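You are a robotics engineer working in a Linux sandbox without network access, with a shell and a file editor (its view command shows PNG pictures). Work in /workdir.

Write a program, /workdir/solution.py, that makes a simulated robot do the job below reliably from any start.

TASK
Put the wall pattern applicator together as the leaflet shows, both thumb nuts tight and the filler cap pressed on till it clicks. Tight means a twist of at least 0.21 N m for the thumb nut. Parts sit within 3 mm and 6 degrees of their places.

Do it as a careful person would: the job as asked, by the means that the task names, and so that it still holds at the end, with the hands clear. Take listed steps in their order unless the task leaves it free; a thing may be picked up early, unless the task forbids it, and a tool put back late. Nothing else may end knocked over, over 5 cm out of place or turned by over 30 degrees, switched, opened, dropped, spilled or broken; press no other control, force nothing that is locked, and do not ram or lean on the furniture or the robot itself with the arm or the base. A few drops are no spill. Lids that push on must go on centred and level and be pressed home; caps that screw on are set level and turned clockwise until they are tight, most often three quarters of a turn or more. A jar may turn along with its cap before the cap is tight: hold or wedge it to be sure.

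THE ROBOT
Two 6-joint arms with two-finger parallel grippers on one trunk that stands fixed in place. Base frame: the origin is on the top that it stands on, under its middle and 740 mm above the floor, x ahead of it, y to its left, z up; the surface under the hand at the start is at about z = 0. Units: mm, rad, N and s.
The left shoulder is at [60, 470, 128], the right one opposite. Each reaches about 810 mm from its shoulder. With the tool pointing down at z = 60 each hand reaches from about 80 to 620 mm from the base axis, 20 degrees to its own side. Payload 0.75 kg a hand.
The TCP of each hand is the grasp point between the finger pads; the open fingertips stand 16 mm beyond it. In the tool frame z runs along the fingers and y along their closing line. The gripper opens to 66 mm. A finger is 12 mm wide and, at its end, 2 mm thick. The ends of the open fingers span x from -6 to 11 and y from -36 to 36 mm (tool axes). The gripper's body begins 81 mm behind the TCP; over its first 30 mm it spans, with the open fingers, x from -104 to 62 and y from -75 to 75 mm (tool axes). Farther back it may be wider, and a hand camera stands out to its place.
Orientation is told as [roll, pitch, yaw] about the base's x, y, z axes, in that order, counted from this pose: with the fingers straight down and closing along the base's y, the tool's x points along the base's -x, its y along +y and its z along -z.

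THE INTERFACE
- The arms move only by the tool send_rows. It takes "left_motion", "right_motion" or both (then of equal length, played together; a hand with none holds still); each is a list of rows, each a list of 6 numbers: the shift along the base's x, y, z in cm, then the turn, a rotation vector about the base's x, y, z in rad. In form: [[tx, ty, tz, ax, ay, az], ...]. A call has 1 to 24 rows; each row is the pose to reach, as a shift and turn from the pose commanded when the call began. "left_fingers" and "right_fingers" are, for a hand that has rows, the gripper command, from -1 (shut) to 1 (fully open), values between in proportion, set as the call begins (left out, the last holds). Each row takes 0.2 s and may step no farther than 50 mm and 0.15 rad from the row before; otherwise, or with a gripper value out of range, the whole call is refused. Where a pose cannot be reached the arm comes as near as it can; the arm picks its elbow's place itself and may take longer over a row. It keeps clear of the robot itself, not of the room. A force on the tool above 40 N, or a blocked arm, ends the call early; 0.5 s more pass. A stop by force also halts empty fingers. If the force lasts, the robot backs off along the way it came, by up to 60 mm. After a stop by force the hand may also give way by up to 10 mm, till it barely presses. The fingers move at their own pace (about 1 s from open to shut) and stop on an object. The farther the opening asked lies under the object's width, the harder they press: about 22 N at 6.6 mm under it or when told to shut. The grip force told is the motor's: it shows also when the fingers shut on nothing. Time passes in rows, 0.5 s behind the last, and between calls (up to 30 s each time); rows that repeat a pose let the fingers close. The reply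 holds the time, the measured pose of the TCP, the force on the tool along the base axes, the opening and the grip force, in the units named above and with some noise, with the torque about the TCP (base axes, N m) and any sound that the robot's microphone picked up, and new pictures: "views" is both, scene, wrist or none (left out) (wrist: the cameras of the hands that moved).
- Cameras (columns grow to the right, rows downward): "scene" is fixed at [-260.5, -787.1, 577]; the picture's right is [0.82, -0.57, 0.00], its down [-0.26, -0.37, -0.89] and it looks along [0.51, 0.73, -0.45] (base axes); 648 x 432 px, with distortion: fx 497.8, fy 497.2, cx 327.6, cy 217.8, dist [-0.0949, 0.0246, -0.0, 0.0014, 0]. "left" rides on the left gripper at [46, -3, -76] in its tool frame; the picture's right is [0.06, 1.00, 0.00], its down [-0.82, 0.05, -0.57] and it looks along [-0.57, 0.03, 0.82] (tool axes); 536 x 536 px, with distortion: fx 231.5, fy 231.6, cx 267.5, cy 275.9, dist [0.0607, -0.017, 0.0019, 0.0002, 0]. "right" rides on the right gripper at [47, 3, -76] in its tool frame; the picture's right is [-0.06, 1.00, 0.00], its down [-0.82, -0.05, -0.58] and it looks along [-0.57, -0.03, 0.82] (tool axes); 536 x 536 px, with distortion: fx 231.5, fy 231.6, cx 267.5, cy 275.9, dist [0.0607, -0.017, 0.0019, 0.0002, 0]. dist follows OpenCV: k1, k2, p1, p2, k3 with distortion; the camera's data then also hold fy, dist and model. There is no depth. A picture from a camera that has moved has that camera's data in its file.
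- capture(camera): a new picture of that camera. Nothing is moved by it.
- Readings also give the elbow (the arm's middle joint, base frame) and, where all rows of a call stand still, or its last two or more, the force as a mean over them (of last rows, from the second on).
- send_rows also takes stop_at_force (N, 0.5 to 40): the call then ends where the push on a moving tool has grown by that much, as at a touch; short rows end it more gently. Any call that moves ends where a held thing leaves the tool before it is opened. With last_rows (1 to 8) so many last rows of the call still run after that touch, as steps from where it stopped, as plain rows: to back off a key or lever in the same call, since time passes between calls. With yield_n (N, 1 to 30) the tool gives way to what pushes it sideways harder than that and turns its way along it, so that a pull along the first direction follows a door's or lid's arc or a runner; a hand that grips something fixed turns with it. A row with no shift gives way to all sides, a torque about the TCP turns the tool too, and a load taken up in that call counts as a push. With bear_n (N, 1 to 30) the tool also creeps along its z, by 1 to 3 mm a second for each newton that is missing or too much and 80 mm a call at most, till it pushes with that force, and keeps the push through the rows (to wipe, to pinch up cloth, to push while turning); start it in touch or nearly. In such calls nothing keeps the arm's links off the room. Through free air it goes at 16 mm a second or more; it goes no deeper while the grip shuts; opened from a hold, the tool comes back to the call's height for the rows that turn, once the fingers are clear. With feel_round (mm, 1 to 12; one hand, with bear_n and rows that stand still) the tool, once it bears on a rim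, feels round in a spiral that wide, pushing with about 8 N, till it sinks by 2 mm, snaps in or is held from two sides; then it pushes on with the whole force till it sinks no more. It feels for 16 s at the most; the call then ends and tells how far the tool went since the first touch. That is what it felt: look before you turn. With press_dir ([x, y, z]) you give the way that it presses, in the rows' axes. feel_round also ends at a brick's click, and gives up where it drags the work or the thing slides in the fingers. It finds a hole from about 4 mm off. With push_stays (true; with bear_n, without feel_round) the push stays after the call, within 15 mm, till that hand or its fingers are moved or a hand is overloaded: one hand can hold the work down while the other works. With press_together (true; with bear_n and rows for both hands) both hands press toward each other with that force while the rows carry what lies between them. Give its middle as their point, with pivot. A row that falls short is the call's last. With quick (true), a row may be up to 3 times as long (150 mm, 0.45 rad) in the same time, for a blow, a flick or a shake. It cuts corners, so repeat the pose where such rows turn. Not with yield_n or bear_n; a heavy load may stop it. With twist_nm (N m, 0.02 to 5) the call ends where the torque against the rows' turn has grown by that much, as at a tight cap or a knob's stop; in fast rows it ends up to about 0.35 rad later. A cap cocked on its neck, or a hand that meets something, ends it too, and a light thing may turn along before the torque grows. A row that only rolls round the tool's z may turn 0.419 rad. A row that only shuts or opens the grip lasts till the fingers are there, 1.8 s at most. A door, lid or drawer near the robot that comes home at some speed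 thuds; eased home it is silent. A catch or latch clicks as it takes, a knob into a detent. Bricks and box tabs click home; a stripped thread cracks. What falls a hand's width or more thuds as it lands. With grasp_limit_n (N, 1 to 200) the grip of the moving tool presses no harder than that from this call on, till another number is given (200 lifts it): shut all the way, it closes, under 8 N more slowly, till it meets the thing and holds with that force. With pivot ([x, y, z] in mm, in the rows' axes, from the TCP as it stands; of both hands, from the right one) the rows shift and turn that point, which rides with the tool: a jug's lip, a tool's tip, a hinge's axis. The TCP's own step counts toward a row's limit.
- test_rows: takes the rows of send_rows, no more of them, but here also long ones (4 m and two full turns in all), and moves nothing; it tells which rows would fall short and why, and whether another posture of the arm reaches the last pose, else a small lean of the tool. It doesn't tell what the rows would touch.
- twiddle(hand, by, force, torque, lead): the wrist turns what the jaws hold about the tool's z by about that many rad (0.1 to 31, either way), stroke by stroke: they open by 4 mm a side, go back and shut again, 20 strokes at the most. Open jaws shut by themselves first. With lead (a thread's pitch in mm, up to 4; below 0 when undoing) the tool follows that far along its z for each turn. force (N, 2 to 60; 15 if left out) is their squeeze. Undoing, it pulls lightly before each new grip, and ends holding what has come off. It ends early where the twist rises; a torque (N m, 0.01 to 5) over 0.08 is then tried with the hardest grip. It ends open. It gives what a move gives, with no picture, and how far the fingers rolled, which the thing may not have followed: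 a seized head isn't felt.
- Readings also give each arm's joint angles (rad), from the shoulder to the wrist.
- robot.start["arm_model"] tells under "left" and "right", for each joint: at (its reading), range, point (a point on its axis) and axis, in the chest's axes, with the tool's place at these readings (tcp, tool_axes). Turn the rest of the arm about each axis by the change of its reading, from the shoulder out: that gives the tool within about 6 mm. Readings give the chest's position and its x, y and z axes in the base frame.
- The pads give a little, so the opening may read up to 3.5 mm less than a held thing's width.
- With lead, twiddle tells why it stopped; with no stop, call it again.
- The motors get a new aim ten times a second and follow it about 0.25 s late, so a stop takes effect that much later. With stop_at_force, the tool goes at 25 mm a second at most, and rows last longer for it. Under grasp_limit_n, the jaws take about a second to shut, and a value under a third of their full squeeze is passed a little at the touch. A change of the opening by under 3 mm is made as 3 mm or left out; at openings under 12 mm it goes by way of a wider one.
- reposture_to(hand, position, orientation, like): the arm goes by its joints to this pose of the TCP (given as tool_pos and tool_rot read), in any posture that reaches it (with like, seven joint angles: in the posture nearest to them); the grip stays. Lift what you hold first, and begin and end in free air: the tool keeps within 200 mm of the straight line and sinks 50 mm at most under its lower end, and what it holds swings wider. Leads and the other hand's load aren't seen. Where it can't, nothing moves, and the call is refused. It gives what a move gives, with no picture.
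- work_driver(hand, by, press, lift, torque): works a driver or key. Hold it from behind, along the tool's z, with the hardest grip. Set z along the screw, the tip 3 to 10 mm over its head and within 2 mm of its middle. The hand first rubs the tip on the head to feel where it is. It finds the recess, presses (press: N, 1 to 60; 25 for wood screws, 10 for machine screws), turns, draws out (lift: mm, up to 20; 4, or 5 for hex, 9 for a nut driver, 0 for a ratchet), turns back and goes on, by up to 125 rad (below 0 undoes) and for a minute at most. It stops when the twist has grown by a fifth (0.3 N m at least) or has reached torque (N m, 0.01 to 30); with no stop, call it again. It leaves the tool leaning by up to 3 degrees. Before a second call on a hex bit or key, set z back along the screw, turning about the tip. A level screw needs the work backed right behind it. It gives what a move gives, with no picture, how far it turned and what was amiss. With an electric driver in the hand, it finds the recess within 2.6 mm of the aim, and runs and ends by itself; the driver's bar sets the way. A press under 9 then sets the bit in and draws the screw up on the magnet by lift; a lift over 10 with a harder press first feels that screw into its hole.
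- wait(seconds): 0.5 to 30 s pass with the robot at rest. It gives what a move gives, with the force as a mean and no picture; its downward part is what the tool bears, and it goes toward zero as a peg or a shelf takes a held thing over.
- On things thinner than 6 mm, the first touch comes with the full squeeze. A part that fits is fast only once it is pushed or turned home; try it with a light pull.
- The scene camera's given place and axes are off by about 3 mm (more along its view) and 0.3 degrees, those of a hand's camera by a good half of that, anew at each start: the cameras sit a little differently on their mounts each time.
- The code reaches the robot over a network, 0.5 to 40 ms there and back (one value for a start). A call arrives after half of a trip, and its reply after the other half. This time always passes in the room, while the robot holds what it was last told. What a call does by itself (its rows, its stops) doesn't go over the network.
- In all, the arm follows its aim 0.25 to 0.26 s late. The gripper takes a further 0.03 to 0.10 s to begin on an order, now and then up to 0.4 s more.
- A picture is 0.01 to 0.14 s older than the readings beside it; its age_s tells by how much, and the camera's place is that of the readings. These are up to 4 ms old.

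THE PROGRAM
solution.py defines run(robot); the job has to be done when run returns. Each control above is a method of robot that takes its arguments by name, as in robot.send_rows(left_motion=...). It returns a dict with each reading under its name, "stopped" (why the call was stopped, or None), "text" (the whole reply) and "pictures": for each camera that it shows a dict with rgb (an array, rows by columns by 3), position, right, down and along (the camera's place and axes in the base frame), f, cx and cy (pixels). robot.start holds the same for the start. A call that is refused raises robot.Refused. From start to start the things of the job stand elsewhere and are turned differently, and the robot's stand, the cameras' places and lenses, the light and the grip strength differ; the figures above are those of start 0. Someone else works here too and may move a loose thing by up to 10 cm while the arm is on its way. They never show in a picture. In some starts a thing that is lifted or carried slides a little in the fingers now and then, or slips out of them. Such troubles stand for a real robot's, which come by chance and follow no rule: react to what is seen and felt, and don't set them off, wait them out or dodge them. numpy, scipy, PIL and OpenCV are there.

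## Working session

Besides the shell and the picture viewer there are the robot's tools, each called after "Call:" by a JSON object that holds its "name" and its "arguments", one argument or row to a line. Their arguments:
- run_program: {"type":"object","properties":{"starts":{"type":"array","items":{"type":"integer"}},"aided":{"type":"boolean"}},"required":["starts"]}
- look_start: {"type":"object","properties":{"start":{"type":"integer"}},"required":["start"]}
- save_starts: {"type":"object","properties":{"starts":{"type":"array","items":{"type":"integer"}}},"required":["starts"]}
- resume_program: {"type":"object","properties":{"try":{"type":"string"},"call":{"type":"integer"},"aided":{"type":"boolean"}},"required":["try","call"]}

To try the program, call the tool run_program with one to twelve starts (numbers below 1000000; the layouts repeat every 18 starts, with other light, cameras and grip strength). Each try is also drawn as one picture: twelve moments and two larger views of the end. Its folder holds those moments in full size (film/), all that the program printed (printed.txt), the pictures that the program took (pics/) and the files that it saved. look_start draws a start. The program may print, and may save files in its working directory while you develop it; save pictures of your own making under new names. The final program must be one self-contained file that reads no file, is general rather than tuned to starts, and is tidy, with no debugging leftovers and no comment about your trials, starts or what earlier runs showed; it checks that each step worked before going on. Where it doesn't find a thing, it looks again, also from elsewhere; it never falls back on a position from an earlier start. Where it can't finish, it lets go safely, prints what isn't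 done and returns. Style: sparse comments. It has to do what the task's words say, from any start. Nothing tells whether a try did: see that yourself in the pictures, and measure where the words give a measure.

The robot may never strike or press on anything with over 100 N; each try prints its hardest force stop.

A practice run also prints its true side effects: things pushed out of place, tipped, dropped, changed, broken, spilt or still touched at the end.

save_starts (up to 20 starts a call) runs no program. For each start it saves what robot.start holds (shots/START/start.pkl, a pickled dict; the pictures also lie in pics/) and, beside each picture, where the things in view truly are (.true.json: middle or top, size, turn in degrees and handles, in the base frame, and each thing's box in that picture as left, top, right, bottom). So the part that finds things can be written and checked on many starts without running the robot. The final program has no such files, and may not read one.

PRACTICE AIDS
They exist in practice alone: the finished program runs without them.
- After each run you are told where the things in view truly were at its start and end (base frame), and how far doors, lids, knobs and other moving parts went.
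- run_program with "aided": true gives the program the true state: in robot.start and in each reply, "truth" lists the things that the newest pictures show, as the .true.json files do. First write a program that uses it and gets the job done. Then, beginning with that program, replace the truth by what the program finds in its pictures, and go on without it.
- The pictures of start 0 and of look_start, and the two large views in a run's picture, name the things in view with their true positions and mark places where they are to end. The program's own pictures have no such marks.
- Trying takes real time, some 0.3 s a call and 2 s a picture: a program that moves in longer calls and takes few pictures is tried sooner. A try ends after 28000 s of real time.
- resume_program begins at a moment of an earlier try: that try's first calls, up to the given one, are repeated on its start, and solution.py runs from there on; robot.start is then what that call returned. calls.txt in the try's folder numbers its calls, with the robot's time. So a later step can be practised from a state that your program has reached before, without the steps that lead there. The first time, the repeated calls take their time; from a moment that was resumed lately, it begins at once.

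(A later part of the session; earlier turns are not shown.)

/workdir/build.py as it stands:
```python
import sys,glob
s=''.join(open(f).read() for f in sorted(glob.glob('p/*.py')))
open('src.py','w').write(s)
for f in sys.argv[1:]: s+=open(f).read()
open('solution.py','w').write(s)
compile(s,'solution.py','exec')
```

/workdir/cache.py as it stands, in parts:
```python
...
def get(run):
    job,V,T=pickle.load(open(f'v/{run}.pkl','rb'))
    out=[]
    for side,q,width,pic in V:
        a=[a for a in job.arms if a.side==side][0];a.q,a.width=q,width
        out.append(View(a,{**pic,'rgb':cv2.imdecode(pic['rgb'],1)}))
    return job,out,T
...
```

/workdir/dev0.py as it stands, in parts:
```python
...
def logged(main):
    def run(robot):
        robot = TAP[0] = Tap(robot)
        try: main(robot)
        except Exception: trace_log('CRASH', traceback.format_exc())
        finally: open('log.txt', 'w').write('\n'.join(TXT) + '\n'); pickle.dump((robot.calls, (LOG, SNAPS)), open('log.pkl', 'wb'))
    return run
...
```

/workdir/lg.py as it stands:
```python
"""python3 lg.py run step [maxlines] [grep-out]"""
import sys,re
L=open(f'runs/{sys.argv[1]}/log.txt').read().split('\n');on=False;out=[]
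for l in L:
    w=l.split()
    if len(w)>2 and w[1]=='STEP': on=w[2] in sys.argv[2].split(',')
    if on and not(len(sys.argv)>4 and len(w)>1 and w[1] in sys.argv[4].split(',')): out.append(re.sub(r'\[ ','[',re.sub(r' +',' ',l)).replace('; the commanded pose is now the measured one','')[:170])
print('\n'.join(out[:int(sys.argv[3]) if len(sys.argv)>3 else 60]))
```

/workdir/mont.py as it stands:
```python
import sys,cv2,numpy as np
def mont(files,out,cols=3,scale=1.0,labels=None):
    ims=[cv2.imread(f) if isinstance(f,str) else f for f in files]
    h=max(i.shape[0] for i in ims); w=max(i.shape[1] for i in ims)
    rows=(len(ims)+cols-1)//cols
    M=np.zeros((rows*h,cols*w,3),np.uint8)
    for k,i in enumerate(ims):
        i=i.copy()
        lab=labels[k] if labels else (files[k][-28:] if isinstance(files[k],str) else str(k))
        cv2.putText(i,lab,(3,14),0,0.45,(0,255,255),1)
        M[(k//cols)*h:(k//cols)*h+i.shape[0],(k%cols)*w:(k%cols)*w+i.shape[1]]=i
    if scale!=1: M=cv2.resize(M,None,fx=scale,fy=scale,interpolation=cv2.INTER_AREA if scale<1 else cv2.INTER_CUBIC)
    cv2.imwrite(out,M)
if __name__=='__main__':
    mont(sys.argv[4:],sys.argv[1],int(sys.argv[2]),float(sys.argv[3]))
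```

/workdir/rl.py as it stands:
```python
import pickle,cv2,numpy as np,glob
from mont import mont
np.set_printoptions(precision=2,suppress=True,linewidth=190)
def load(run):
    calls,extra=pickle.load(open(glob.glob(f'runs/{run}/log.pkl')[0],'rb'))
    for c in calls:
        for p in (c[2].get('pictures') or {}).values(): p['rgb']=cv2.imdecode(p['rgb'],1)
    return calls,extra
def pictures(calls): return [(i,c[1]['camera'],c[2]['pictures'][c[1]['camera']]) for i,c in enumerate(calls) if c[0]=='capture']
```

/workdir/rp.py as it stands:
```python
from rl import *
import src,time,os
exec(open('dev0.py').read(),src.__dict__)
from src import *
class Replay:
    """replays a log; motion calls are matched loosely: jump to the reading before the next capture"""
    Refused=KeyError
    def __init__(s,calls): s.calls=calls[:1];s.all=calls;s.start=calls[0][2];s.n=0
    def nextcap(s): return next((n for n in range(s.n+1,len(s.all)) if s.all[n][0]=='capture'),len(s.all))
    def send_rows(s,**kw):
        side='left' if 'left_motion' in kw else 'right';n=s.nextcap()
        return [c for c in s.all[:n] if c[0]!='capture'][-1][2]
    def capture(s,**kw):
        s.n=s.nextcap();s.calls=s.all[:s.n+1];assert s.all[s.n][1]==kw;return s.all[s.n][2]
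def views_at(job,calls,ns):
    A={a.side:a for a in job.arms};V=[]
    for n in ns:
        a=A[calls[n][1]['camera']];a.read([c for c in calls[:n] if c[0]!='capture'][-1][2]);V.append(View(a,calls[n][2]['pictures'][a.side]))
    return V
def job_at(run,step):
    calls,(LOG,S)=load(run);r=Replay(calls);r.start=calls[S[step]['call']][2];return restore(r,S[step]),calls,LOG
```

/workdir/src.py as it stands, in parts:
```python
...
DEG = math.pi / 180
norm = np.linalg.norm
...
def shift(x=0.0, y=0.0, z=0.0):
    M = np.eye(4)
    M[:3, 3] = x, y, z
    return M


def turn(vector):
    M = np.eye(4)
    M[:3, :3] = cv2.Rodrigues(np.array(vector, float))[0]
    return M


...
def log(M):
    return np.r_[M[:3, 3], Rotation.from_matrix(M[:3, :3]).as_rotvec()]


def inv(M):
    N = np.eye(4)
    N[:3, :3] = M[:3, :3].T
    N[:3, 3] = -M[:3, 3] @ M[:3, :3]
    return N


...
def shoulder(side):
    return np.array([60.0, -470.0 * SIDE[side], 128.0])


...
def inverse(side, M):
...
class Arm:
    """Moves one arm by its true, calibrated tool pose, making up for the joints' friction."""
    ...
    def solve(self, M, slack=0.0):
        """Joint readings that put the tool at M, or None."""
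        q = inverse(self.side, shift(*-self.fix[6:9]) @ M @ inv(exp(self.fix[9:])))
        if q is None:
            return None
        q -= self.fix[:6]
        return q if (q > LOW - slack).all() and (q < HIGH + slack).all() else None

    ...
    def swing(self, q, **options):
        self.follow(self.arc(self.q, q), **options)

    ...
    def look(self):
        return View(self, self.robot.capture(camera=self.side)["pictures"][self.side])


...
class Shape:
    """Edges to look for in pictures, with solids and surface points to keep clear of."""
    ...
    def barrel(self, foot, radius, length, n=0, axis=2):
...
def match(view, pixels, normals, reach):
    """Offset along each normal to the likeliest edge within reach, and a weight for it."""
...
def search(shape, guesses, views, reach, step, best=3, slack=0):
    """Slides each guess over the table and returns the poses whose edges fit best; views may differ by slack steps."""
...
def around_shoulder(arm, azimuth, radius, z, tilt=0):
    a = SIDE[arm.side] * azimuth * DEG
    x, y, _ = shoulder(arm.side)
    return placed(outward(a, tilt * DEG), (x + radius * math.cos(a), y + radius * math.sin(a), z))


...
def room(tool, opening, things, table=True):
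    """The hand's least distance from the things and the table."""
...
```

```bash
cd /workdir && cat > mp.py <<'E'
import pickle,re,numpy as np,sys
from src import *
np.set_printoptions(precision=2,suppress=True,linewidth=160)
out=pickle.load(open('runs/025_start1/map.pkl','rb'))
k=0
for z in 26,70,120:
    for spin in 0,60,90,120,165,-90:
        row=[]
        for name in 't0','t-30','a0','a-60':
            P,t=out[k];k+=1
            m=re.search(r'\(row (\d+): ([^;]*); short by ([\d.]+)',t)
            if not m: row.append(name+' ok' if 'REF' not in t else 'REF');continue
            n=int(m[1]);M=P[n-1];c=shoulder('right')[:2] if name[0]=='t' else 0
            q=inverse('right',M)
            row.append('%s r=%3.0f %s%s'%(name,norm(M[:2,3]-c)+float(m[3]),'B' if 'body' in m[2] else m[2][:18],'' if name[0]=='a' or q is None else q[[1,2,4]]))
        print(z,'%4d'%spin,' | '.join(row))
E
python3 mp.py 2>&1 | tail -40; python3 sh.py 2>&1 | tail -3; ls start0/pics
```

```text
26    0 t0 r=140 B[-0.53  2.79  0.88] | t-30 r=124 B[-0.09  2.55  1.2 ] | a0 r=105 B | a-60 r= 79 B
26   60 t0 r=181 B[-0.36  2.68  0.82] | t-30 r=155 B[-0.01  2.45  1.22] | a0 r= 82 B | a-60 r=105 B
26   90 t0 r=176 B[-0.36  2.68  0.82] | t-30 r=154 B[-0.01  2.45  1.22] | a0 r= 80 B | a-60 r=105 B
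26  120 t0 r=179 B[-0.36  2.68  0.82] | t-30 r=148 B[-0.04  2.49  1.22] | a0 r= 81 B | a-60 r= 81 B
26  165 t0 r=146 B[-0.49  2.77  0.86] | t-30 r=118 B[-0.12  2.59  1.2 ] | a0 r=108 B | a-60 r= 83 B
26  -90 t0 r=178 B[-0.36  2.68  0.82] | t-30 r=155 B[-0.01  2.45  1.22] | a0 r=466 joint 6 at its end | a-60 r=405 joint 6 at its end
70    0 t0 r=128 B[-0.72  2.71  1.15] | t-30 r=130 B[-0.23  2.49  1.41] | a0 r= 85 B | a-60 r= 56 B
70   60 t0 r=165 B[-0.53  2.62  1.06] | t-30 r=156 B[-0.14  2.39  1.41] | a0 r= 57 B | a-60 r= 86 B
70   90 t0 r=164 B[-0.53  2.62  1.06] | t-30 r=155 B[-0.14  2.39  1.41] | a0 r= 64 B | a-60 r= 84 B
70  120 t0 r=160 B[-0.58  2.64  1.08] | t-30 r=147 B[-0.17  2.43  1.41] | a0 r= 55 B | a-60 r= 68 B
70  165 t0 r=126 B[-0.72  2.71  1.15] | t-30 r=122 B[-0.27  2.53  1.41] | a0 r= 87 B | a-60 r= 43 B
70  -90 t0 r=165 B[-0.53  2.62  1.06] | t-30 r=157 B[-0.14  2.39  1.41] | a0 r=458 joint 6 at its end | a-60 r=395 joint 6 at its end
120    0 t0 r= 70 B[-1.1   2.66  1.58] | t-30 r= 71 B[-0.58  2.56  1.69] | a0 r= 62 B | a-60 r= 53 B
120   60 t0 r= 99 B[-0.94  2.62  1.46] | t-30 r= 81 B[-0.54  2.53  1.67] | a0 ok | a-60 r= 74 B
120   90 t0 r=101 B[-0.94  2.62  1.46] | t-30 r= 80 B[-0.54  2.53  1.67] | a0 r= 47 B | a-60 r= 51 B
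120  120 t0 r= 99 B[-0.94  2.62  1.46] | t-30 r= 84 B[-0.5   2.51  1.66] | a0 ok | a-60 r= 58 B
120  165 t0 r= 74 B[-1.05  2.65  1.54] | t-30 r= 75 B[-0.54  2.53  1.67] | a0 r= 64 B | a-60 r= 42 B
120  -90 t0 r=100 B[-0.94  2.62  1.46] | t-30 r= 80 B[-0.54  2.53  1.67] | a0 r=451 joint 6 at its end | a-60 r=386 joint 6 at its end
usage: sh.py [-h] [-r R] [-c C] [-s S] [-p] run n [n ...]
sh.py: error: the following arguments are required: run, n
000_left.json
000_left.png
000_right.json
000_right.png
000_scene.json
000_scene.png
```

View /workdir/start0/pics/000_scene.png

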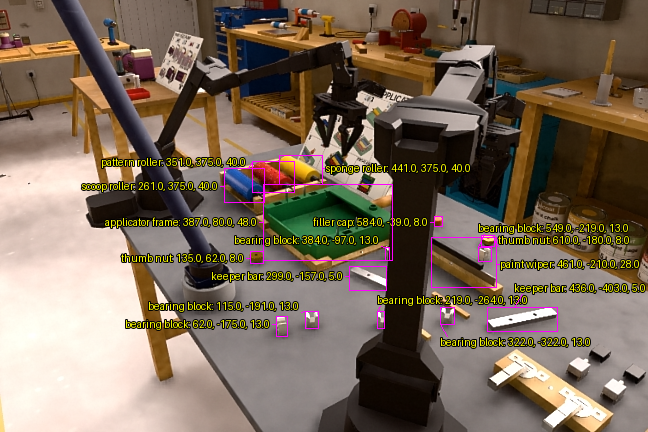

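```bash
cd /workdir && cat cache.py | head -30; cat > nb.py <<'E'
import glob,json,numpy as np,pickle,os
for n in range(18):
    T={}
    for f in glob.glob(f'shots/{n}/pics/*.true.json')+glob.glob(f'shots/{n}/*.true.json'):
        d=json.load(open(f)); d=d if isinstance(d,list) else d.get('things',d)
        for t in d: T[(t['name'],tuple(t['centre']))]=t
    for (name,c),t in T.items():
        for s in (470,-470):
            r=np.hypot(c[0]-60,c[1]-s)
            if r<(260 if 'bar' in name or 'wiper' in name else 215) and 'roller' not in name: print(n,name,c,t.get('yaw'),'r %.0f az %.0f'%(r,np.degrees(np.arctan2(c[1]-s,c[0]-60))))
E
python3 nb.py 2>&1 | tail -50; ls shots/0 shots/0/pics
```

```text
"""python3 cache.py run.. -> v/<run>.pkl ; get(run) -> job, views, truth"""
from rp import *
import sys,glob
def alltruth(calls):
    T=[]
    for c in calls:
        for t in c[2].get('truth',[]):
            if not any(t['name']==u['name'] and norm(np.array(t['centre'])-u['centre'])<5 for u in T): T.append(t)
    return T
def get(run):
    job,V,T=pickle.load(open(f'v/{run}.pkl','rb'))
    out=[]
    for side,q,width,pic in V:
        a=[a for a in job.arms if a.side==side][0];a.q,a.width=q,width
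        out.append(View(a,{**pic,'rgb':cv2.imdecode(pic['rgb'],1)}))
    return job,out,T
RUNS=[os.path.basename(p) for p in sorted(glob.glob('runs/02[23]_start*'))]
if __name__=='__main__':
  for run in sys.argv[1:]:
    job,V,calls=prepared(run);job.robot=None
    for a in job.arms: a.robot=None
    pics=[p for _,_,p in pictures(calls)]
    pickle.dump((job,[(v.arm.side,v.q,v.width,{**p,'rgb':cv2.imencode('.png',p['rgb'])[1]}) for v,p in zip(V,pics)],alltruth(calls)),open(f'v/{run}.pkl','wb'))
1 keeper bar (136.0, -228.0, 5.0) 97.0 r 254 az 73
1 keeper bar (205.0, -402.0, 5.0) -110.0 r 160 az 25
1 thumb nut (181.0, -322.0, 8.0) -124.0 r 191 az 51
2 keeper bar (177.0, -285.0, 5.0) 95.0 r 219 az 58
3 bearing block (136.0, -375.0, 13.0) -124.0 r 122 az 51
3 filler cap (100.0, -321.0, 8.0) -66.0 r 154 az 75
4 keeper bar (268.0, -387.0, 5.0) -75.0 r 224 az 22
5 thumb nut (193.0, -308.0, 8.0) -124.0 r 210 az 51
6 bearing block (143.0, -278.0, 13.0) 14.0 r 209 az 67
7 keeper bar (105.0, -215.0, 5.0) 173.0 r 259 az 80
9 bearing block (4.0, -313.0, 13.0) -132.0 r 167 az 110
9 keeper bar (60.0, -261.0, 5.0) 77.0 r 209 az 90
9 thumb nut (252.0, -409.0, 8.0) -74.0 r 201 az 18
10 bearing block (105.0, -278.0, 13.0) 50.0 r 197 az 77
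11 bearing block (101.0, -294.0, 13.0) -92.0 r 181 az 77
11 keeper bar (266.0, -342.0, 5.0) -100.0 r 243 az 32
12 keeper bar (215.0, -335.0, 10.0) -98.0 r 206 az 41
13 bearing block (170.0, -323.0, 13.0) 50.0 r 184 az 53
14 bearing block (235.0, -371.0, 13.0) -179.0 r 201 az 29
14 bearing block (196.0, -318.0, 13.0) 169.0 r 204 az 48
15 keeper bar (143.0, -325.0, 5.0) -134.0 r 167 az 60
16 paint wiper (225.0, -301.0, 5.0) 180.0 r 236 az 46
17 keeper bar (110.0, -269.0, 5.0) 26.0 r 207 az 76
17 keeper bar (280.0, -363.0, 12.0) -73.0 r 245 az 26
shots/0:
pics
start.pkl

shots/0/pics:
000_left.json
000_left.png
000_left.true.json
000_right.json
000_right.png
000_right.true.json
000_scene.json
000_scene.png
000_scene.true.json
```

```bash
cd /workdir && cat > dev_m.py <<'E'
def main(robot):
    arm = Arm(robot, 'right'); R = robot; out = []
    def test(poses):
        rows = [[float(v) for v in (*(M - arm.command)[:3, 3] / 10, *log(M @ inv(arm.command))[3:])] for M in poses]
        return R.test_rows(right_motion=rows)['text']
    for opening in 66, 26:
        arm.swing(arm.solve(around_shoulder(arm, 50, 260, 120)), opening=opening)
        for az in range(0, 121, 10):
            for z, tilt, spin in (22, -30, 0), (22, -45, 0), (22, 0, 0), (22, -30, 90), (60, -30, 0), (80, -30, 0), (100, -30, 0), (120, -30, 0), (22, -30, 165), (22, 0, 90), (22, -30, 45), (22, -30, -45):
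                P = [around_shoulder(arm, az, r, z, tilt) @ turn(spin * DEG * Z) for r in (*range(230, 60, -8), 40)]
                try: out.append((opening, az, z, tilt, spin, P, test(P)))
                except R.Refused as e: out.append((opening, az, z, tilt, spin, P, 'REF ' + str(e)))
    pickle.dump(out, open('map.pkl', 'wb'))
    arm.swing(arm.solve(around_shoulder(arm, 50, 230, 200, -25) @ turn(160 * DEG * Z)), opening=66); arm.look()
    arm.swing(arm.solve(around_shoulder(arm, 50, 220, 200, -25) @ turn(0 * DEG * Z)), opening=66); arm.look()
run = logged(main)
E
python3 build.py dev0.py dev_m.py
```

```text
(no output)
```

Call:
{"name": "run_program", "arguments": {
  "starts": [3],
  "aided": true
}}

```text
start 3: the program ran to its end; ended at 27 s after 320 calls; force stops 0; side effects: none; picture: runs/026_start3/film.png
truly, at the start (base frame, mm): bearing block middle [357.0, -97.0, 13.0], turned 49.0 degrees; bearing block middle [136.0, -375.0, 13.0], turned -124.0 degrees; bearing block middle [361.0, -305.0, 13.0], turned 160.0 degrees; bearing block middle [23.0, -191.0, 13.0], turned 79.0 degrees; bearing block middle [151.0, -208.0, 13.0], turned -150.0 degrees; bearing block middle [329.0, -153.0, 13.0], turned 160.0 degrees; pattern roller middle [300.0, 375.0, 40.0], turned -90.0 degrees; sponge roller middle [390.0, 375.0, 40.0], turned -90.0 degrees; scoop roller middle [210.0, 375.0, 40.0], turned -90.0 degrees; keeper bar middle [253.0, -294.0, 13.0], turned -86.0 degrees; keeper bar middle [262.0, -142.0, 5.0], turned -154.0 degrees; paint wiper middle [519.0, -100.0, 5.0], turned -86.0 degrees; thumb nut middle [341.0, -209.0, 8.0], turned 22.0 degrees; thumb nut middle [29.0, -107.0, 8.0], turned -104.0 degrees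; filler cap middle [100.0, -321.0, 8.0], turned -66.0 degrees; applicator frame middle [337.0, 80.0, 48.0], turned -90.0 degrees
truly, at the end (base frame, mm): bearing block middle [357.0, -97.0, 13.0], turned 49.0 degrees; bearing block middle [136.0, -375.0, 13.0], turned -124.0 degrees; bearing block middle [361.0, -305.0, 13.0], turned 160.0 degrees; bearing block middle [23.0, -191.0, 13.0], turned 79.0 degrees; bearing block middle [151.0, -208.0, 13.0], turned -150.0 degrees; bearing block middle [329.0, -153.0, 13.0], turned 160.0 degrees; pattern roller middle [300.0, 375.0, 40.0], turned -90.0 degrees; sponge roller middle [390.0, 375.0, 40.0], turned -90.0 degrees; scoop roller middle [210.0, 375.0, 40.0], turned -90.0 degrees; keeper bar middle [253.0, -294.0, 13.0], turned -86.0 degrees; keeper bar middle [262.0, -142.0, 5.0], turned -154.0 degrees; paint wiper middle [519.0, -100.0, 5.0], turned -86.0 degrees; thumb nut middle [341.0, -209.0, 8.0], turned 22.0 degrees; thumb nut middle [29.0, -107.0, 8.0], turned -104.0 degrees; filler cap middle [100.0, -321.0, 8.0], turned -66.0 degrees; applicator frame middle [337.0, 80.0, 48.0], turned -90.0 degrees
```

```bash
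cd /workdir && cat > mp.py <<'E'
import pickle,re,numpy as np,sys
from src import *
out=pickle.load(open('runs/026_start3/map.pkl','rb'))
print('      ',' '.join('%d/%d/%d'%o[2:5] for o in out[:12]))
for k in range(0,len(out),12):
    row=[]
    for op,az,z,tilt,spin,P,t in out[k:k+12]:
        m=re.search(r'\(row (\d+): ([^;]*); short by ([\d.]+)',t)
        if not m: row.append('      ok' if 'REF' not in t else '     REF');continue
        n=int(m[1]);M=P[n-1]
        row.append('%7.0f%s'%(norm(M[:2,3]-shoulder('right')[:2])+float(m[3]),' ' if 'body' in m[2] else m[2][6]))
    print(op,'%3d'%az,' '.join(row))
E
python3 mp.py 2>&1 | tail -40; ls runs/026_start3/pics; python3 mont.py v/a.png 2 1 runs/026_start3/pics/*right.png
```

```text
       22/-30/0 22/-45/0 22/0/0 22/-30/90 60/-30/0 80/-30/0 100/-30/0 120/-30/0 22/-30/165 22/0/90 22/-30/45 22/-30/-45
66   0     119      117      139      147      127      127      119       73      2636     172      145      144 
66  10     120      119      139      151      130      130      117       73      2576     174      140      148 
66  20     120      119      139      154      131      131      118       73      2536     177      142      150 
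66  30     119      117      137      156      129      129      116       72      2496     179      148      151 
66  40     120      117      137      156      129      129      116       73      123      179      150      148 
66  50     122      119      139      154      131      131      117       73      116      177      150      143 
66  60     121      118      139      150      129      129      117       73      114      174      148      136 
66  70     118      116      136      144      128      127      117       72      119      170      143      136 
66  80     116      114      134      144      125      125      121       72      123      168      138      142 
66  90     118      117      136      148      127      127      124       72      125      172      135      146 
66 100     119      116      137      150      128      128      124       72      125      175      141      148 
66 110     115      114      133      153      126      126      123       72      124      176      145      147 
66 120     118      115      136      151      126      126      123       72      120      176      147      145 
26   0     120      118      140      129      127      127      118       78      2636     152      130      128 
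26  10     123      120      142      133      131      131      117       77      2576     154      130      134 
26  20     126      123      145      136      134      134      119       78      2536     157      135      137 
26  30     126      124      144      137      134      134      121       78      2496     158      138      139 
26  40     126      124      144      137      134      134      119       78      126      158      139      138 
26  50     125      123      144      137      133      133      114       79      122      157      138      135 
26  60     123      121      142      132      130      130      112       79      116      154      134      130 
26  70     119      117      138      127      127      127      115       78      114      150      129      123 
26  80     117      115      136      126      124      124      120       78      120      148      122      128 
26  90     121      119      140      131      129      129      125       78      124      152      129      133 
26 100     123      120      142      133      131      131      128       78      125      154      133      136 
26 110     124      122      141      134      132      132      128       78      125      155      136      137 
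26 120     123      121      142      134      132      132      127       78      123      160      137      136 
000_left.json
000_left.png
000_right.json
000_right.png
000_scene.json
000_scene.png
320_right.json
320_right.png
324_right.json
324_right.png
```

View /workdir/v/a.png

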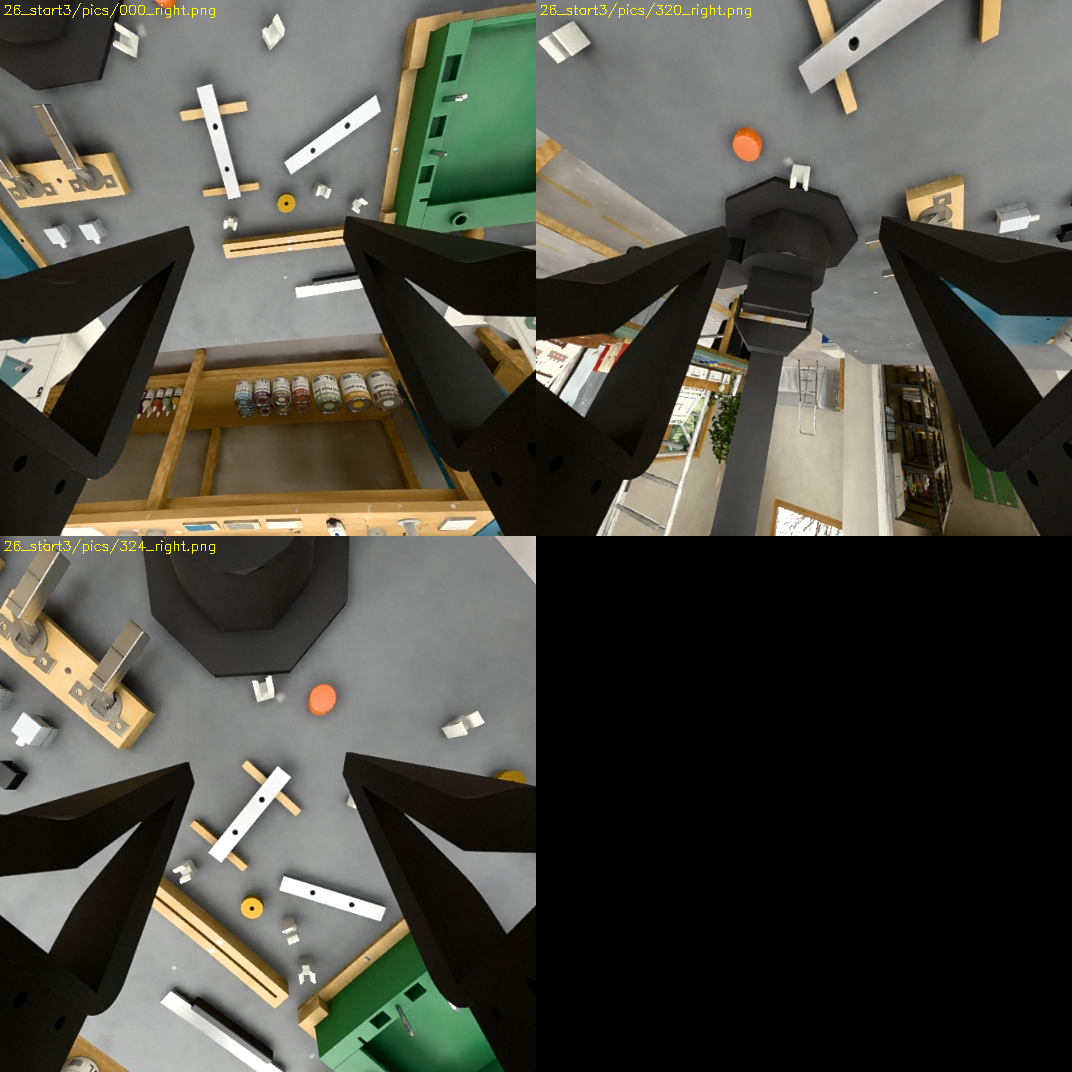

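```bash
cd /workdir && cat > mp.py <<'E'
import pickle,re,numpy as np,sys
from src import *
np.set_printoptions(precision=0,suppress=True,linewidth=160)
out=pickle.load(open('runs/026_start3/map.pkl','rb'))
s=Shape(1);s.barrel((60,-470,0),110,80);s.barrel((60,-470,0),52,170)
G=[]
for op,az,z,tilt,spin,P,t in out:
    m=re.search(r'\(row (\d+): ([^;]*); short by ([\d.]+)',t)
    if not m or 'body' not in m[2]: G.append(np.nan);continue
    M=P[int(m[1])-1];d=M[:3,3]-shoulder('right');d[2]=0;M=shift(*d/norm(d)*float(m[3]))@M
    G.append(room(M,op,[(s,np.eye(4))],False))
G=np.array(G).reshape(2,13,12)
print(np.nanmin(G,1));print(np.nanmax(G,1));print(G[:,5])
E
python3 mp.py 2>&1 | tail -40
```

```text
[[ -4.  -8.  -4.  -4.   4.   4.   5.   9.  -7.  -2.  -8.  -7.]
 [ -7. -11.  -6.  -5.   0.   0.   5.   9.  -7.  -2. -10.  -8.]]
[[ 2. -2.  3.  8.  9.  9.  8. 13.  3.  7.  8.  9.]
 [ 2. -2.  3.  6.  9.  9.  8. 11.  5.  8.  7.  8.]]
[[ 2. -2. -4.  6.  8.  8.  6. 11. -5.  5.  8.  1.]
 [ 1. -3. -4.  6.  7.  7.  5. 10.  1.  5.  6.  4.]]
```

```bash
cd /workdir && for cfg in "108 25 118 30 57" "108 25 117 35 52" "110 25 118 40 48"; do set -- $cfg; sed -i "s/^s=Shape(1).*/s=Shape(1);s.barrel((60,-470,0),$1,$2);s.barrel((60,-470,$4),$3,$5);s.barrel((60,-470,0),60,170)/" mp.py; python3 mp.py 2>&1 | tail -6; done
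```

```text
[[ -5.  -6.  -2. -10.  -4.  -4.  -2.   4. -10.  -7. -12. -12.]
 [ -6.  -9.  -3.  -8.  -8.  -8.  -2.   3. -10.  -7. -14. -13.]]
[[ 0. -0.  4.  1.  3.  3.  1.  7. -1. -0.  1.  2.]
 [ 0. -0.  1.  0.  2.  2.  1.  5.  1.  0.  1.  2.]]
[[-2. -1.  4. -1.  3.  3. -2.  6. -9. -2.  1. -5.]
 [-1. -1. -1. -0.  1.  1. -2.  5. -3. -2. -0. -2.]]
[[ -5.  -6.  -1.  -8.  -3.  -3.  -2.   4.  -8.  -7. -11. -11.]
 [ -6.  -9.  -3.  -7.  -7.  -7.  -2.   3.  -9.  -7. -12. -12.]]
[[ 1. -0.  4.  2.  4.  4.  1.  7.  1.  0.  2.  3.]
 [ 1.  0.  2.  2.  2.  3.  1.  5.  2.  1.  2.  3.]]
[[-2. -0.  3. -0.  4.  4. -1.  6. -6. -1.  2. -4.]
 [-0. -1. -2.  1.  2.  2. -2.  5. -2. -1.  1. -1.]]
[[ -5.  -8.  -2.  -8.  -4.  -4.  -3.   4.  -9.  -7. -11. -11.]
 [ -7. -10.  -3.  -8.  -8.  -8.  -3.   3.  -9.  -7. -13. -12.]]
[[ 0. -2.  4.  2.  3.  3. -0.  7. -0. -0.  2.  3.]
 [ 0. -2.  1.  1.  2.  2. -0.  5.  1.  1.  1.  2.]]
[[-3. -2.  4. -1.  3.  3. -2.  6. -7. -3.  2. -5.]
 [-2. -3. -1.  1.  1.  1. -3.  5. -3. -3.  1. -2.]]
```

```bash
cd /workdir && cat > fs.py <<'E'
import pickle,glob,sys
for f in sorted(glob.glob(sys.argv[1]+'/log.pkl')):
    calls,_=pickle.load(open(f,'rb'))
    for n,c in enumerate(calls):
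        t=c[2].get('text','')
        if 'reach' in t and c[0]=='send_rows' or (c[2].get('stopped') and 'torque' not in c[2]['stopped']): print(f[5:-8],n,[l[:230] for l in t.split('\n') if not l.startswith(('left_','right_','chest','t:'))])
E
python3 fs.py 'runs/024*' 2>&1 | cut -c1-300 | awk '{k=$1 $3 $4 $5 $6; if (c[$1]++<7) print}' | tail -40
```

```text
024_start0 538 ["left joints allow a turn about the tool's z of: [3.491, -2.618]", 'stopped in row 10 (left hand): the held thing left the tool; the commanded pose is now the measured one']
024_start0 558 ["left joints allow a turn about the tool's z of: [3.316, -2.618]", 'stopped in row 3 (left hand): the held thing left the tool; the commanded pose is now the measured one']
024_start0 582 ["left joints allow a turn about the tool's z of: [2.269, -3.665]", 'stopped in row 8 (left hand): the held thing left the tool; the commanded pose is now the measured one']
024_start0 608 ["left joints allow a turn about the tool's z of: [3.84, -2.094]", 'stopped in row 3 (left hand): the held thing left the tool; the commanded pose is now the measured one']
024_start0 631 ["left joints allow a turn about the tool's z of: [3.665, -2.269]", 'stopped in row 11 (left hand): the held thing left the tool; the commanded pose is now the measured one']
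024_start1 465 ["right hand out of reach, approached as far as the arm can: row 1 (row 1: the arm would meet the robot's body; short by 11.0 mm and 0.0 rad)", "right joints allow a turn about the tool's z of: [0.0, -2.269]"]
024_start1 584 ["left joints allow a turn about the tool's z of: [3.665, -2.443]", 'stopped in row 9 (left hand): the held thing left the tool; the commanded pose is now the measured one']
024_start1 600 ["left joints allow a turn about the tool's z of: [2.967, -3.142]", 'stopped in row 11 (left hand): the held thing left the tool; the commanded pose is now the measured one']
024_start1 626 ["left joints allow a turn about the tool's z of: [3.665, -2.269]", 'stopped in row 4 (left hand): the held thing left the tool; the commanded pose is now the measured one']
024_start1 784 ["right joints allow a turn about the tool's z of: [4.363, -1.571]", 'stopped in row 6 (right hand): the held thing left the tool; the commanded pose is now the measured one']
024_start1 800 ["right joints allow a turn about the tool's z of: [3.84, -2.269]", 'stopped in row 9 (right hand): the held thing left the tool; the commanded pose is now the measured one']
024_start1 843 ["right joints allow a turn about the tool's z of: [2.793, -3.316]", 'stopped in row 11 (right hand): the held thing left the tool; the commanded pose is now the measured one']
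024_start16 540 ["left joints allow a turn about the tool's z of: [3.491, -2.443]", 'heard: thud, thud', 'stopped in row 1 (right hand): the held thing left the tool; the commanded pose is now the measured one']
024_start16 867 ["left joints allow a turn about the tool's z of: [3.665, -2.269]", 'stopped in row 4 (left hand): the held thing left the tool; the commanded pose is now the measured one']
024_start16 955 ["left joints allow a turn about the tool's z of: [2.269, -3.665]", 'stops so far: 1, the hardest at 41 N', 'stopped in row 6 (left hand): the force on the tool passed its limit at 41 N (the readings are from after the stop); the commanded pose is now the measured one']
024_start16 1008 ["left joints allow a turn about the tool's z of: [1.745, -4.189]", 'stops so far: 2, the hardest at 44 N', 'stopped in row 3 (left hand): the force on the tool passed its limit at 44 N (the readings are from after the stop); the commanded pose is now the measured one']
024_start16 1043 ["left joints allow a turn about the tool's z of: [4.363, -1.571]", 'stops so far: 3, the hardest at 44 N', 'stopped in row 3 (left hand): the force on the tool passed its limit at 44 N (the readings are from after the stop); the commanded pose is now the measured one']
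024_start16 1127 ["left joints allow a turn about the tool's z of: [4.363, -1.571]", 'stops so far: 3, the hardest at 44 N', 'stopped in row 6 (left hand): the held thing left the tool; the commanded pose is now the measured one']
024_start16 1143 ["left joints allow a turn about the tool's z of: [2.967, -3.142]", 'stops so far: 3, the hardest at 44 N', 'stopped in row 15 (left hand): the held thing left the tool; the commanded pose is now the measured one']
024_start3 292 ["right hand out of reach, approached as far as the arm can: row 2 (row 2: the arm would meet the robot's body; short by 19.0 mm and 0.0 rad)", "right joints allow a turn about the tool's z of: [1.571, -4.363]"]
024_start3 296 ["right hand out of reach, approached as far as the arm can: row 24 (row 24: the arm would meet the robot's body; short by 3.0 mm and 0.087 rad)", "right joints allow a turn about the tool's z of: [1.745, 0.0]"]
024_start3 300 ["right hand out of reach, approached as far as the arm can: row 9 (row 9: the arm would meet the robot's body; short by 5.0 mm and 0.122 rad)", "right joints allow a turn about the tool's z of: [0.0, -1.571]"]
024_start3 304 ["right hand out of reach, approached as far as the arm can: row 3 (row 3: the arm would meet the robot's body; short by 4.0 mm and 0.017 rad)", "right joints allow a turn about the tool's z of: [0.0, 0.0]"]
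024_start3 308 ["right hand out of reach, approached as far as the arm can: row 2 (row 2: the arm would meet the robot's body; short by 24.0 mm and 0.087 rad)", "right joints allow a turn about the tool's z of: [2.269, 0.0]"]
024_start3 312 ["right hand out of reach, approached as far as the arm can: row 2 (row 2: the arm would meet the robot's body; short by 27.0 mm and 0.052 rad)", "right joints allow a turn about the tool's z of: [0.0, -1.222]"]
024_start3 316 ["right hand out of reach, approached as far as the arm can: row 2 (row 2: the arm would meet the robot's body; short by 29.0 mm and 0.035 rad)", "right joints allow a turn about the tool's z of: [0.175, -1.222]"]
024_start9 381 ["right joints allow a turn about the tool's z of: [4.363, -1.571]", 'stopped in row 4 (right hand): the held thing left the tool; the commanded pose is now the measured one']
024_start9 802 ["left joints allow a turn about the tool's z of: [2.793, -3.142]", 'stopped in row 3 (left hand): the held thing left the tool; the commanded pose is now the measured one']
024_start9 829 ["left joints allow a turn about the tool's z of: [3.491, -2.618]", 'stopped in row 5 (left hand): the held thing left the tool; the commanded pose is now the measured one']
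024_start9 964 ["left joints allow a turn about the tool's z of: [2.967, -2.967]", 'stops so far: 1, the hardest at 52 N', 'stopped in row 12 (left hand): the force on the tool passed its limit at 52 N (the readings are from after the stop); the commanded pose is now the measured one']
024_start9 994 ["left joints allow a turn about the tool's z of: [2.967, -2.967]", 'stops so far: 2, the hardest at 54 N', 'stopped in row 8 (left hand): the force on the tool passed its limit at 54 N (the readings are from after the stop); the commanded pose is now the measured one']
024_start9 1004 ["left joints allow a turn about the tool's z of: [2.967, -2.967]", 'stops so far: 3, the hardest at 54 N', 'stopped in row 8 (left hand): the force on the tool passed its limit at 50 N (the readings are from after the stop); the commanded pose is now the measured one']
024_start9 1024 ["right joints allow a turn about the tool's z of: [3.665, -2.269]", 'stops so far: 3, the hardest at 54 N', 'stopped in row 5 (right hand): the held thing left the tool; the commanded pose is now the measured one']
```

```bash
cd /workdir && python3 lg.py 024_start3 0,1,2,3,4,5 70 truth,frame,load,sunk,entered,aligned 2>&1 | tail -70
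```

```text
71 STEP 0 bearing block t 123.30
71 plan bearing block False right 0.88 [-0. -0. -1.] [120. -80. 0.] [0. 0. 1.]
76 pick bearing block score 0.91/292 [0.65 -0.67 2.76 0.1 0.22 -0.25]
76 plan bearing block False right 0.43 [-0.01 -0. -1. ] [120. -80. 0.] [0. 0. 1.]
83 gripped 13.30 32.80 [-0.95 -0.22 0.2 -0. 0. 0. ]
92 put [1.49 0.64 0.6 ] [-0.5 -1.7 10.1]
95 plan bearing block True left 0.10 [-0. 0. -1.] [313.03 188.79 44. ] [0. 0. 1.]
102 pick bearing block score 0.90/293 [-1.01 -0.66 -0.04 -0.16 -1.08 0.28]
102 plan bearing block True left 0.10 [-0.02 -0. -1. ] [313.03 188.79 44. ] [0. 0. 1.]
111 gripped 13.30 33.10 [-0.62 -0.37 -0.98 -0. -0. -0.01]
124 seen bearing block score 0.89/110 [0.04 0.19 1.22 -0.16 -0.74 0.14]
124 STEP 1 bearing block t 241.50
124 plan bearing block False right 0.54 [0. -0. -1.] [120. -80. 0.] [0. 0. 1.]
130 pick bearing block score 0.78/292 [0.02 -0.56 1.77 0.08 -0.27 -1.27]
130 plan bearing block False right 0.09 [-0. -0. -1.] [120. -80. 0.] [0. 0. 1.]
137 gripped 13.30 33.20 [0.3 0.5 1.03 -0. 0. 0. ]
145 put [0.02 -1.18 -0.09] [-0.8 -2. 7.9]
148 plan bearing block True left 0.13 [-0. 0. -1.] [261.03 188.57 44. ] [0. 0. 1.]
155 pick bearing block score 0.85/291 [1.43 0.74 -0.16 0.02 0.1 0.09]
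155 plan bearing block True left 0.13 [-0. -0. -1.] [261.03 188.57 44. ] [0. 0. 1.]
162 gripped 13.30 33.20 [0.38 -0.7 0.58 -0. -0. -0.01]
175 seen bearing block score 0.93/107 [0.06 -0.12 0.23 0.53 1.08 0.12]
175 STEP 2 bearing block t 333.60
175 plan bearing block False right 0.63 [-0. -0. -1.] [120. -80. 0.] [0. 0. 1.]
181 pick bearing block score 0.92/320 [-0.08 -1.03 0.24 -0.04 -0.19 2.51]
181 plan bearing block False right 0.23 [-0. -0. -1.] [120. -80. 0.] [0. 0. 1.]
188 gripped 13.30 33.10 [0.72 0.64 0.8 -0.01 -0. -0.01]
197 put [1.05 5.14 -0.44] [-0.2 -0.2 6.9]
200 plan bearing block True left 0.17 [-0. 0. -1.] [209.03 188.34 44. ] [0. 0. 1.]
207 pick bearing block score 0.89/291 [0.67 1.04 -0.96 0.06 0.19 0.04]
207 plan bearing block True left 0.17 [-0. -0. -1.] [209.03 188.34 44. ] [0. 0. 1.]
215 gripped 13.30 33.10 [0.07 0.06 1.49 -0. 0. -0. ]
229 seen bearing block score 0.86/107 [0.25 0.32 0.92 -0.1 0.94 0.23]
229 STEP 3 bearing block t 433.20
229 plan bearing block True right 0.15 [0. -0. -1.] [313.96 -25.21 44. ] [0. 0. 1.]
234 pick bearing block score 0.89/295 [-0.57 -0.62 2.16 -0.05 -0.28 0.41]
234 plan bearing block True right 0.15 [-0. -0. -1.] [313.96 -25.21 44. ] [0. 0. 1.]
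241 gripped 13.30 32.60 [-0.02 -0.36 0.67 0. 0. 0. ]
244 slide? bearing block score 0.93/84 [0.26 -0.02 4. 0.05 -1.03 0.01]
258 more [0.38 0.13 4.57 0.51 -0.39 -0.16] [-0.6 0.7 1.5]
259 more [0.75 0.3 1.66 0.63 -0.5 -0.17] [-0.9 -0.3 1.1]
263 seen bearing block score 0.85/108 [-0.04 0.2 0.73 -0.32 -0.56 -0.16]
263 STEP 4 bearing block t 498.80
263 plan bearing block True right 0.18 [0. -0. -1.] [261.96 -25.43 44. ] [0. 0. 1.]
268 pick bearing block score 0.85/304 [-0.98 0.01 -0.3 0.11 -0.18 2.35]
268 plan bearing block True right 0.18 [-0. -0. -1.] [261.96 -25.43 44. ] [0. 0. 1.]
275 gripped 13.10 33.00 [0.93 0.18 1.87 -0. 0. -0.01]
289 seen bearing block score 0.88/111 [0.05 -0.01 0.74 -0.07 -0.49 -0.74]
289 STEP 5 bearing block t 548.40
289 plan bearing block True right 0.22 [-0. -0. -1.] [209.96 -25.66 44. ] [0. 0. 1.]
292 TROUBLE bearing block the arm fell short
295 plan bearing block True right 0.22 [0. 0. -1.] [209.96 -25.66 44. ] [0. 0. 1.]
296 TROUBLE bearing block the arm fell short
299 plan bearing block True right 0.22 [0. 0. -1.] [209.96 -25.66 44. ] [0. 0. 1.]
300 TROUBLE bearing block the arm fell short
303 plan bearing block True right 0.22 [0. 0. -1.] [209.96 -25.66 44. ] [0. 0. 1.]
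304 TROUBLE bearing block the arm fell short
307 plan bearing block True right 0.22 [0. 0. -1.] [209.96 -25.66 44. ] [0. 0. 1.]
308 TROUBLE bearing block the arm fell short
311 plan bearing block True right 0.22 [0. 0. -1.] [209.96 -25.66 44. ] [0. 0. 1.]
312 TROUBLE bearing block the arm fell short
315 plan bearing block True right 0.22 [0. 0. -1.] [209.96 -25.66 44. ] [0. 0. 1.]
316 TROUBLE bearing block the arm fell short
319 plan bearing block True right 0.22 [0. 0. -1.] [209.96 -25.66 44. ] [0. 0. 1.]
320 TROUBLE bearing block the arm fell short
320 FAILED bearing block the arm fell short
```

```bash
cd /workdir && cat > st.py <<'E'
"""python3 st.py 'glob' tag [-z] : score statistics by kind"""
import glob,sys,re,collections
D=collections.defaultdict(list)
for f in sorted(glob.glob('runs/'+sys.argv[1]+'/log.txt')):
    for l in open(f):
        m=re.match(r'(\d+) (\S+) (.*) score ([\d.]+)/(\d+) \[(.*)\]',l)
        if m and m[2]==sys.argv[2]:
            v=[float(x) for x in m[6].split()];D[m[3]].append((float(m[4]),int(m[5]),v,f.split('_start')[1][:-8],m[1]))
for k,L in D.items():
    L.sort();print(k,len(L),'median %.2f/%d'%L[len(L)//2][:2],'| low:',*['%.2f/%d(%s:%s)'%(s,c,r,n) for s,c,v,r,n in L[:7]])
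    if '-z' in sys.argv: print('    z:',*['%.1f(%s:%s)'%(v[2],r,n) for s,c,v,r,n in sorted(L,key=lambda e:-e[2][2])[:6]],'min %.1f'%min(e[2][2] for e in L),'xy max %.1f'%max(max(map(abs,e[2][:2])) for e in L),'ang max %.1f'%max(max(map(abs,e[2][3:5])) for e in L))
E
python3 st.py '024*' pick; python3 st.py '024*' seen -z;  python3 st.py '024*' load; grep -h "slide?" runs/024*/log.txt | sed 's/  */ /g' | awk '{print}' | sort -k2,4 | tail -42
```

```text
bearing block 50 median 0.86/303 | low: 0.25/260(5:239) 0.48/297(16:123) 0.67/282(5:154) 0.68/297(16:163) 0.71/290(0:230) 0.71/291(5:212) 0.71/323(5:185)
sponge roller 6 median 0.79/224 | low: 0.69/241(16:299) 0.78/201(9:255) 0.79/221(1:295) 0.79/224(5:294) 0.80/222(0:310) 0.80/226(3:330)
pattern roller 6 median 0.71/230 | low: 0.60/210(16:326) 0.68/210(9:284) 0.69/234(5:320) 0.71/230(0:334) 0.71/235(1:323) 0.73/213(3:358)
scoop roller 6 median 0.66/216 | low: 0.59/226(5:346) 0.61/249(16:355) 0.62/216(0:358) 0.66/216(3:385) 0.70/227(1:357) 0.73/188(9:314)
wiper 12 median 0.73/435 | low: 0.65/393(16:465) 0.69/436(16:458) 0.70/427(16:515) 0.72/232(5:376) 0.73/394(9:371) 0.73/417(16:557) 0.73/435(16:471)
keeper bar 16 median 0.91/394 | low: 0.83/394(5:437) 0.85/326(0:423) 0.86/329(3:437) 0.88/328(3:468) 0.88/394(9:445) 0.89/394(9:475) 0.90/394(3:498)
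thumb nut 80 median 0.78/133 | low: 0.10/82(1:910) 0.12/99(0:694) 0.13/133(0:805) 0.15/113(0:775) 0.15/132(9:999) 0.19/131(0:663) 0.20/133(1:654)
filler cap 20 median 0.69/102 | low: 0.25/170(9:1242) 0.32/104(1:991) 0.52/131(9:1258) 0.59/133(1:1005) 0.60/109(16:1340) 0.61/109(3:1012) 0.63/110(0:1006)
bearing block 32 median 0.87/107 | low: 0.74/111(16:185) 0.76/109(16:243) 0.78/109(1:208) 0.79/114(16:118) 0.80/108(16:295) 0.82/109(5:234) 0.82/118(16:94)
    z: 1.9(16:118) 1.9(16:185) 1.7(1:208) 1.7(0:123) 1.7(16:159) 1.7(0:173) min 0.2 xy max 0.5 ang max 1.6
sponge roller 6 median 0.95/64 | low: 0.85/74(16:321) 0.94/70(5:316) 0.95/64(1:319) 0.95/64(0:330) 0.98/65(3:354) 1.00/59(9:280)
    z: 1.7(16:321) 1.3(0:330) 1.1(1:319) 1.0(3:354) 0.8(9:280) 0.2(5:316) min 0.2 xy max 0.4 ang max 0.9
pattern roller 6 median 0.68/82 | low: 0.62/86(0:354) 0.63/83(1:353) 0.66/62(16:350) 0.68/82(5:342) 0.75/76(3:381) 0.84/69(9:310)
    z: 3.0(0:354) 2.4(5:342) 1.0(16:350) 0.8(1:353) 0.5(9:310) -0.0(3:381) min -0.0 xy max 0.5 ang max 1.0
scoop roller 6 median 0.75/79 | low: 0.70/77(1:384) 0.72/71(0:386) 0.74/73(3:405) 0.75/79(16:404) 0.79/58(9:364) 0.81/64(5:369)
    z: 8.2(16:404) 2.7(3:405) 2.0(5:369) 2.0(0:386) 1.9(9:364) 1.6(1:384) min 1.6 xy max 1.3 ang max 1.0
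wiper 4 median 0.64/66 | low: 0.35/91(9:438) 0.48/99(16:598) 0.64/66(0:416) 0.74/66(5:400)
    z: 20.9(16:598) 5.6(0:416) 3.7(9:438) -7.7(5:400) min -7.7 xy max 0.2 ang max 2.1
keeper bar 11 median 0.98/101 | low: 0.92/120(1:461) 0.93/107(16:650) 0.93/107(3:492) 0.93/116(16:677) 0.95/127(3:558) 0.98/101(0:445) 0.98/108(0:469)
    z: 2.8(16:677) 0.9(1:461) 0.7(16:650) 0.7(0:445) 0.1(0:469) 0.1(3:558) min -0.5 xy max 0.8 ang max 1.6
thumb nut 2 median 0.86/65 | low: 0.80/65(5:862) 0.86/65(5:758)
    z: 1.3(5:862) 0.1(5:758) min 0.1 xy max 0.4 ang max 0.9
filler cap 1 median 0.76/55 | low: 0.76/55(5:905)
    z: 1.6(5:905) min 1.6 xy max 0.4 ang max 1.5
bearing block 46 median 0.86/81 | low: 0.68/82(16:85) 0.70/81(16:108) 0.72/78(16:173) 0.77/74(9:187) 0.77/74(0:164) 0.78/78(0:271) 0.78/81(16:150)
sponge roller 6 median 1.00/52 | low: 0.88/51(1:305) 0.94/53(16:310) 1.00/52(9:266) 1.00/52(0:320) 1.00/53(5:304) 1.00/53(3:340)
pattern roller 6 median 0.88/60 | low: 0.60/50(16:338) 0.82/62(0:344) 0.88/51(9:296) 0.88/60(5:330) 0.90/62(1:333) 0.91/55(3:369)
scoop roller 8 median 0.89/56 | low: 0.78/51(16:365) 0.82/51(5:356) 0.82/55(16:385) 0.88/56(9:350) 0.89/56(1:368) 0.91/56(9:324) 0.94/53(0:368)
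wiper 11 median 0.76/156 | low: 0.47/158(16:501) 0.54/156(16:481) 0.66/149(16:444) 0.69/153(16:421) 0.71/156(16:568) 0.76/156(16:526) 0.84/69(9:424)
keeper bar 15 median 0.88/113 | low: 0.80/122(9:486) 0.83/121(1:482) 0.84/113(1:426) 0.86/110(16:615) 0.87/111(16:641) 0.87/112(3:545) 0.88/109(3:508)
thumb nut 45 median 0.80/44 | low: 0.61/44(9:1051) 0.67/43(9:1072) 0.68/44(16:1000) 0.69/45(3:949) 0.70/43(16:980) 0.71/45(0:858) 0.73/44(16:1048)
filler cap 22 median 0.80/40 | low: 0.46/35(16:1380) 0.56/45(16:1474) 0.63/43(16:1386) 0.69/36(16:1351) 0.71/35(5:881) 0.72/40(0:925) 0.74/42(16:1581)
1035 slide? thumb nut score 0.82/44 [-0.29 -0.02 -0.04 0.01 -0.68 0. ]
1048 slide? thumb nut score 0.80/44 [-0.05 -0.01 -1.74 -0. 0.69 0. ]
1051 slide? thumb nut score 0.71/49 [ 1.23 0.01 0.1 -0.01 -17.97 0. ]
1072 slide? thumb nut score 0.73/49 [ 1.25 0.04 -0.82 -0. -17.93 0. ]
1097 slide? thumb nut score 0.78/51 [ 1.16 0.08 -0.36 0. -17.81 0. ]
1114 slide? thumb nut score 0.79/52 [-0.11 -0.04 0.33 0.03 0.91 0. ]
500 slide? thumb nut score 0.89/44 [ 0.19 0.11 -1.29 0.03 0.24 -0.02]
512 slide? thumb nut score 0.82/44 [ 0.49 -0.06 -0.89 -0.04 2.72 0.01]
538 slide? thumb nut score 0.82/44 [ 0.16 -0.06 -2.27 -0.02 -6.88 0.01]
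556 slide? thumb nut score 0.93/45 [-1.86 -0.07 4.22 -0.03 0.26 0.02]
572 slide? thumb nut score 0.86/49 [ 0.4 0.01 0.58 -0. -19.88 -0. ]
606 slide? thumb nut score 0.80/45 [ 0.19 -0.04 6.72 -0.01 2.69 0. ]
609 slide? thumb nut score 0.78/49 [ 0.55 0. -0.39 0. -20.27 0. ]
624 slide? thumb nut score 0.87/45 [-0.49 -0.12 2.85 -0.06 1.48 0.01]
670 slide? thumb nut score 0.80/45 [-0.24 -0.06 -0.99 -0.04 3.77 0.01]
672 slide? thumb nut score 0.82/44 [-0.76 -0.02 1.58 -0.02 1.82 0. ]
694 slide? thumb nut score 0.91/45 [ 0.37 -0.03 -1.19 -0.03 -1.25 0. ]
775 slide? thumb nut score 0.84/45 [ 0.48 -0.04 0.37 0.01 4.68 0. ]
777 slide? thumb nut score 0.80/44 [ 0.47 0.01 -0.03 0.01 -3.47 -0. ]
800 slide? thumb nut score 0.77/44 [-2.74 -0.03 2.79 0.01 0.1 0.01]
827 slide? thumb nut score 0.82/45 [-1.33 -0.05 1.19 0. 2.38 0.01]
858 slide? thumb nut score 0.80/45 [ 0.14 -0.05 -0.24 -0. 0.79 0.01]
865 slide? thumb nut score 0.76/42 [-4.05 -0.09 3.21 -0.02 7.33 0.03]
877 slide? thumb nut score 0.80/46 [ 0.41 -0.02 -0.84 -0.01 1.2 0. ]
916 slide? thumb nut score 0.80/44 [-1.93 -0. 1.66 0. 3.37 0. ]
938 slide? thumb nut score 0.82/44 [ 0.12 -0.02 -1.99 0.01 3.56 0.01]
949 slide? thumb nut score 0.78/45 [ 0.1 -0.01 1.57 0.01 -6.88 0. ]
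959 slide? thumb nut score 0.84/44 [ 0.32 -0.02 -0.49 -0. 1.23 0. ]
975 slide? thumb nut score 0.77/44 [ 0.13 0.03 1.87 0.02 -7.39 -0. ]
977 slide? thumb nut score 0.78/49 [ 1.45 0.02 1.32 0. -18.15 0. ]
980 slide? thumb nut score 0.75/44 [ 0.14 -0.07 -0.65 -0.01 2.65 0.01]
387 slide? wiper score 0.88/40 [-0.06 0.12 -2.38 0.23 -0.35 0.32]
403 slide? wiper score 0.85/40 [ 3.47 0.01 -2.3 0.16 0.35 0.3 ]
407 slide? wiper score 0.85/246 [-1.25 0.23 5.2 -0.11 -2.14 0.68]
421 slide? wiper score 0.69/153 [-0.05 0.18 0.41 0.08 0.09 -0.5 ]
424 slide? wiper score 0.84/69 [ 0.93 -0.06 3.2 0.16 2.24 0.34]
444 slide? wiper score 0.66/149 [-0.59 -0.04 3.76 0.07 8.29 0.28]
481 slide? wiper score 0.64/160 [-2.91 0.01 0.46 0.05 0.35 -0.79]
501 slide? wiper score 0.47/158 [-3.36 -0.34 4.37 0.03 2.88 2.39]
526 slide? wiper score 0.76/156 [ 0.3 -0.02 -0.78 0.01 -0.22 -0.73]
568 slide? wiper score 0.71/156 [ 0.32 -0.07 -0.8 0.03 -0.13 -0.6 ]
586 slide? wiper score 0.92/73 [ 2.86 0.09 -3.79 -0.12 0.15 0.2 ]
```

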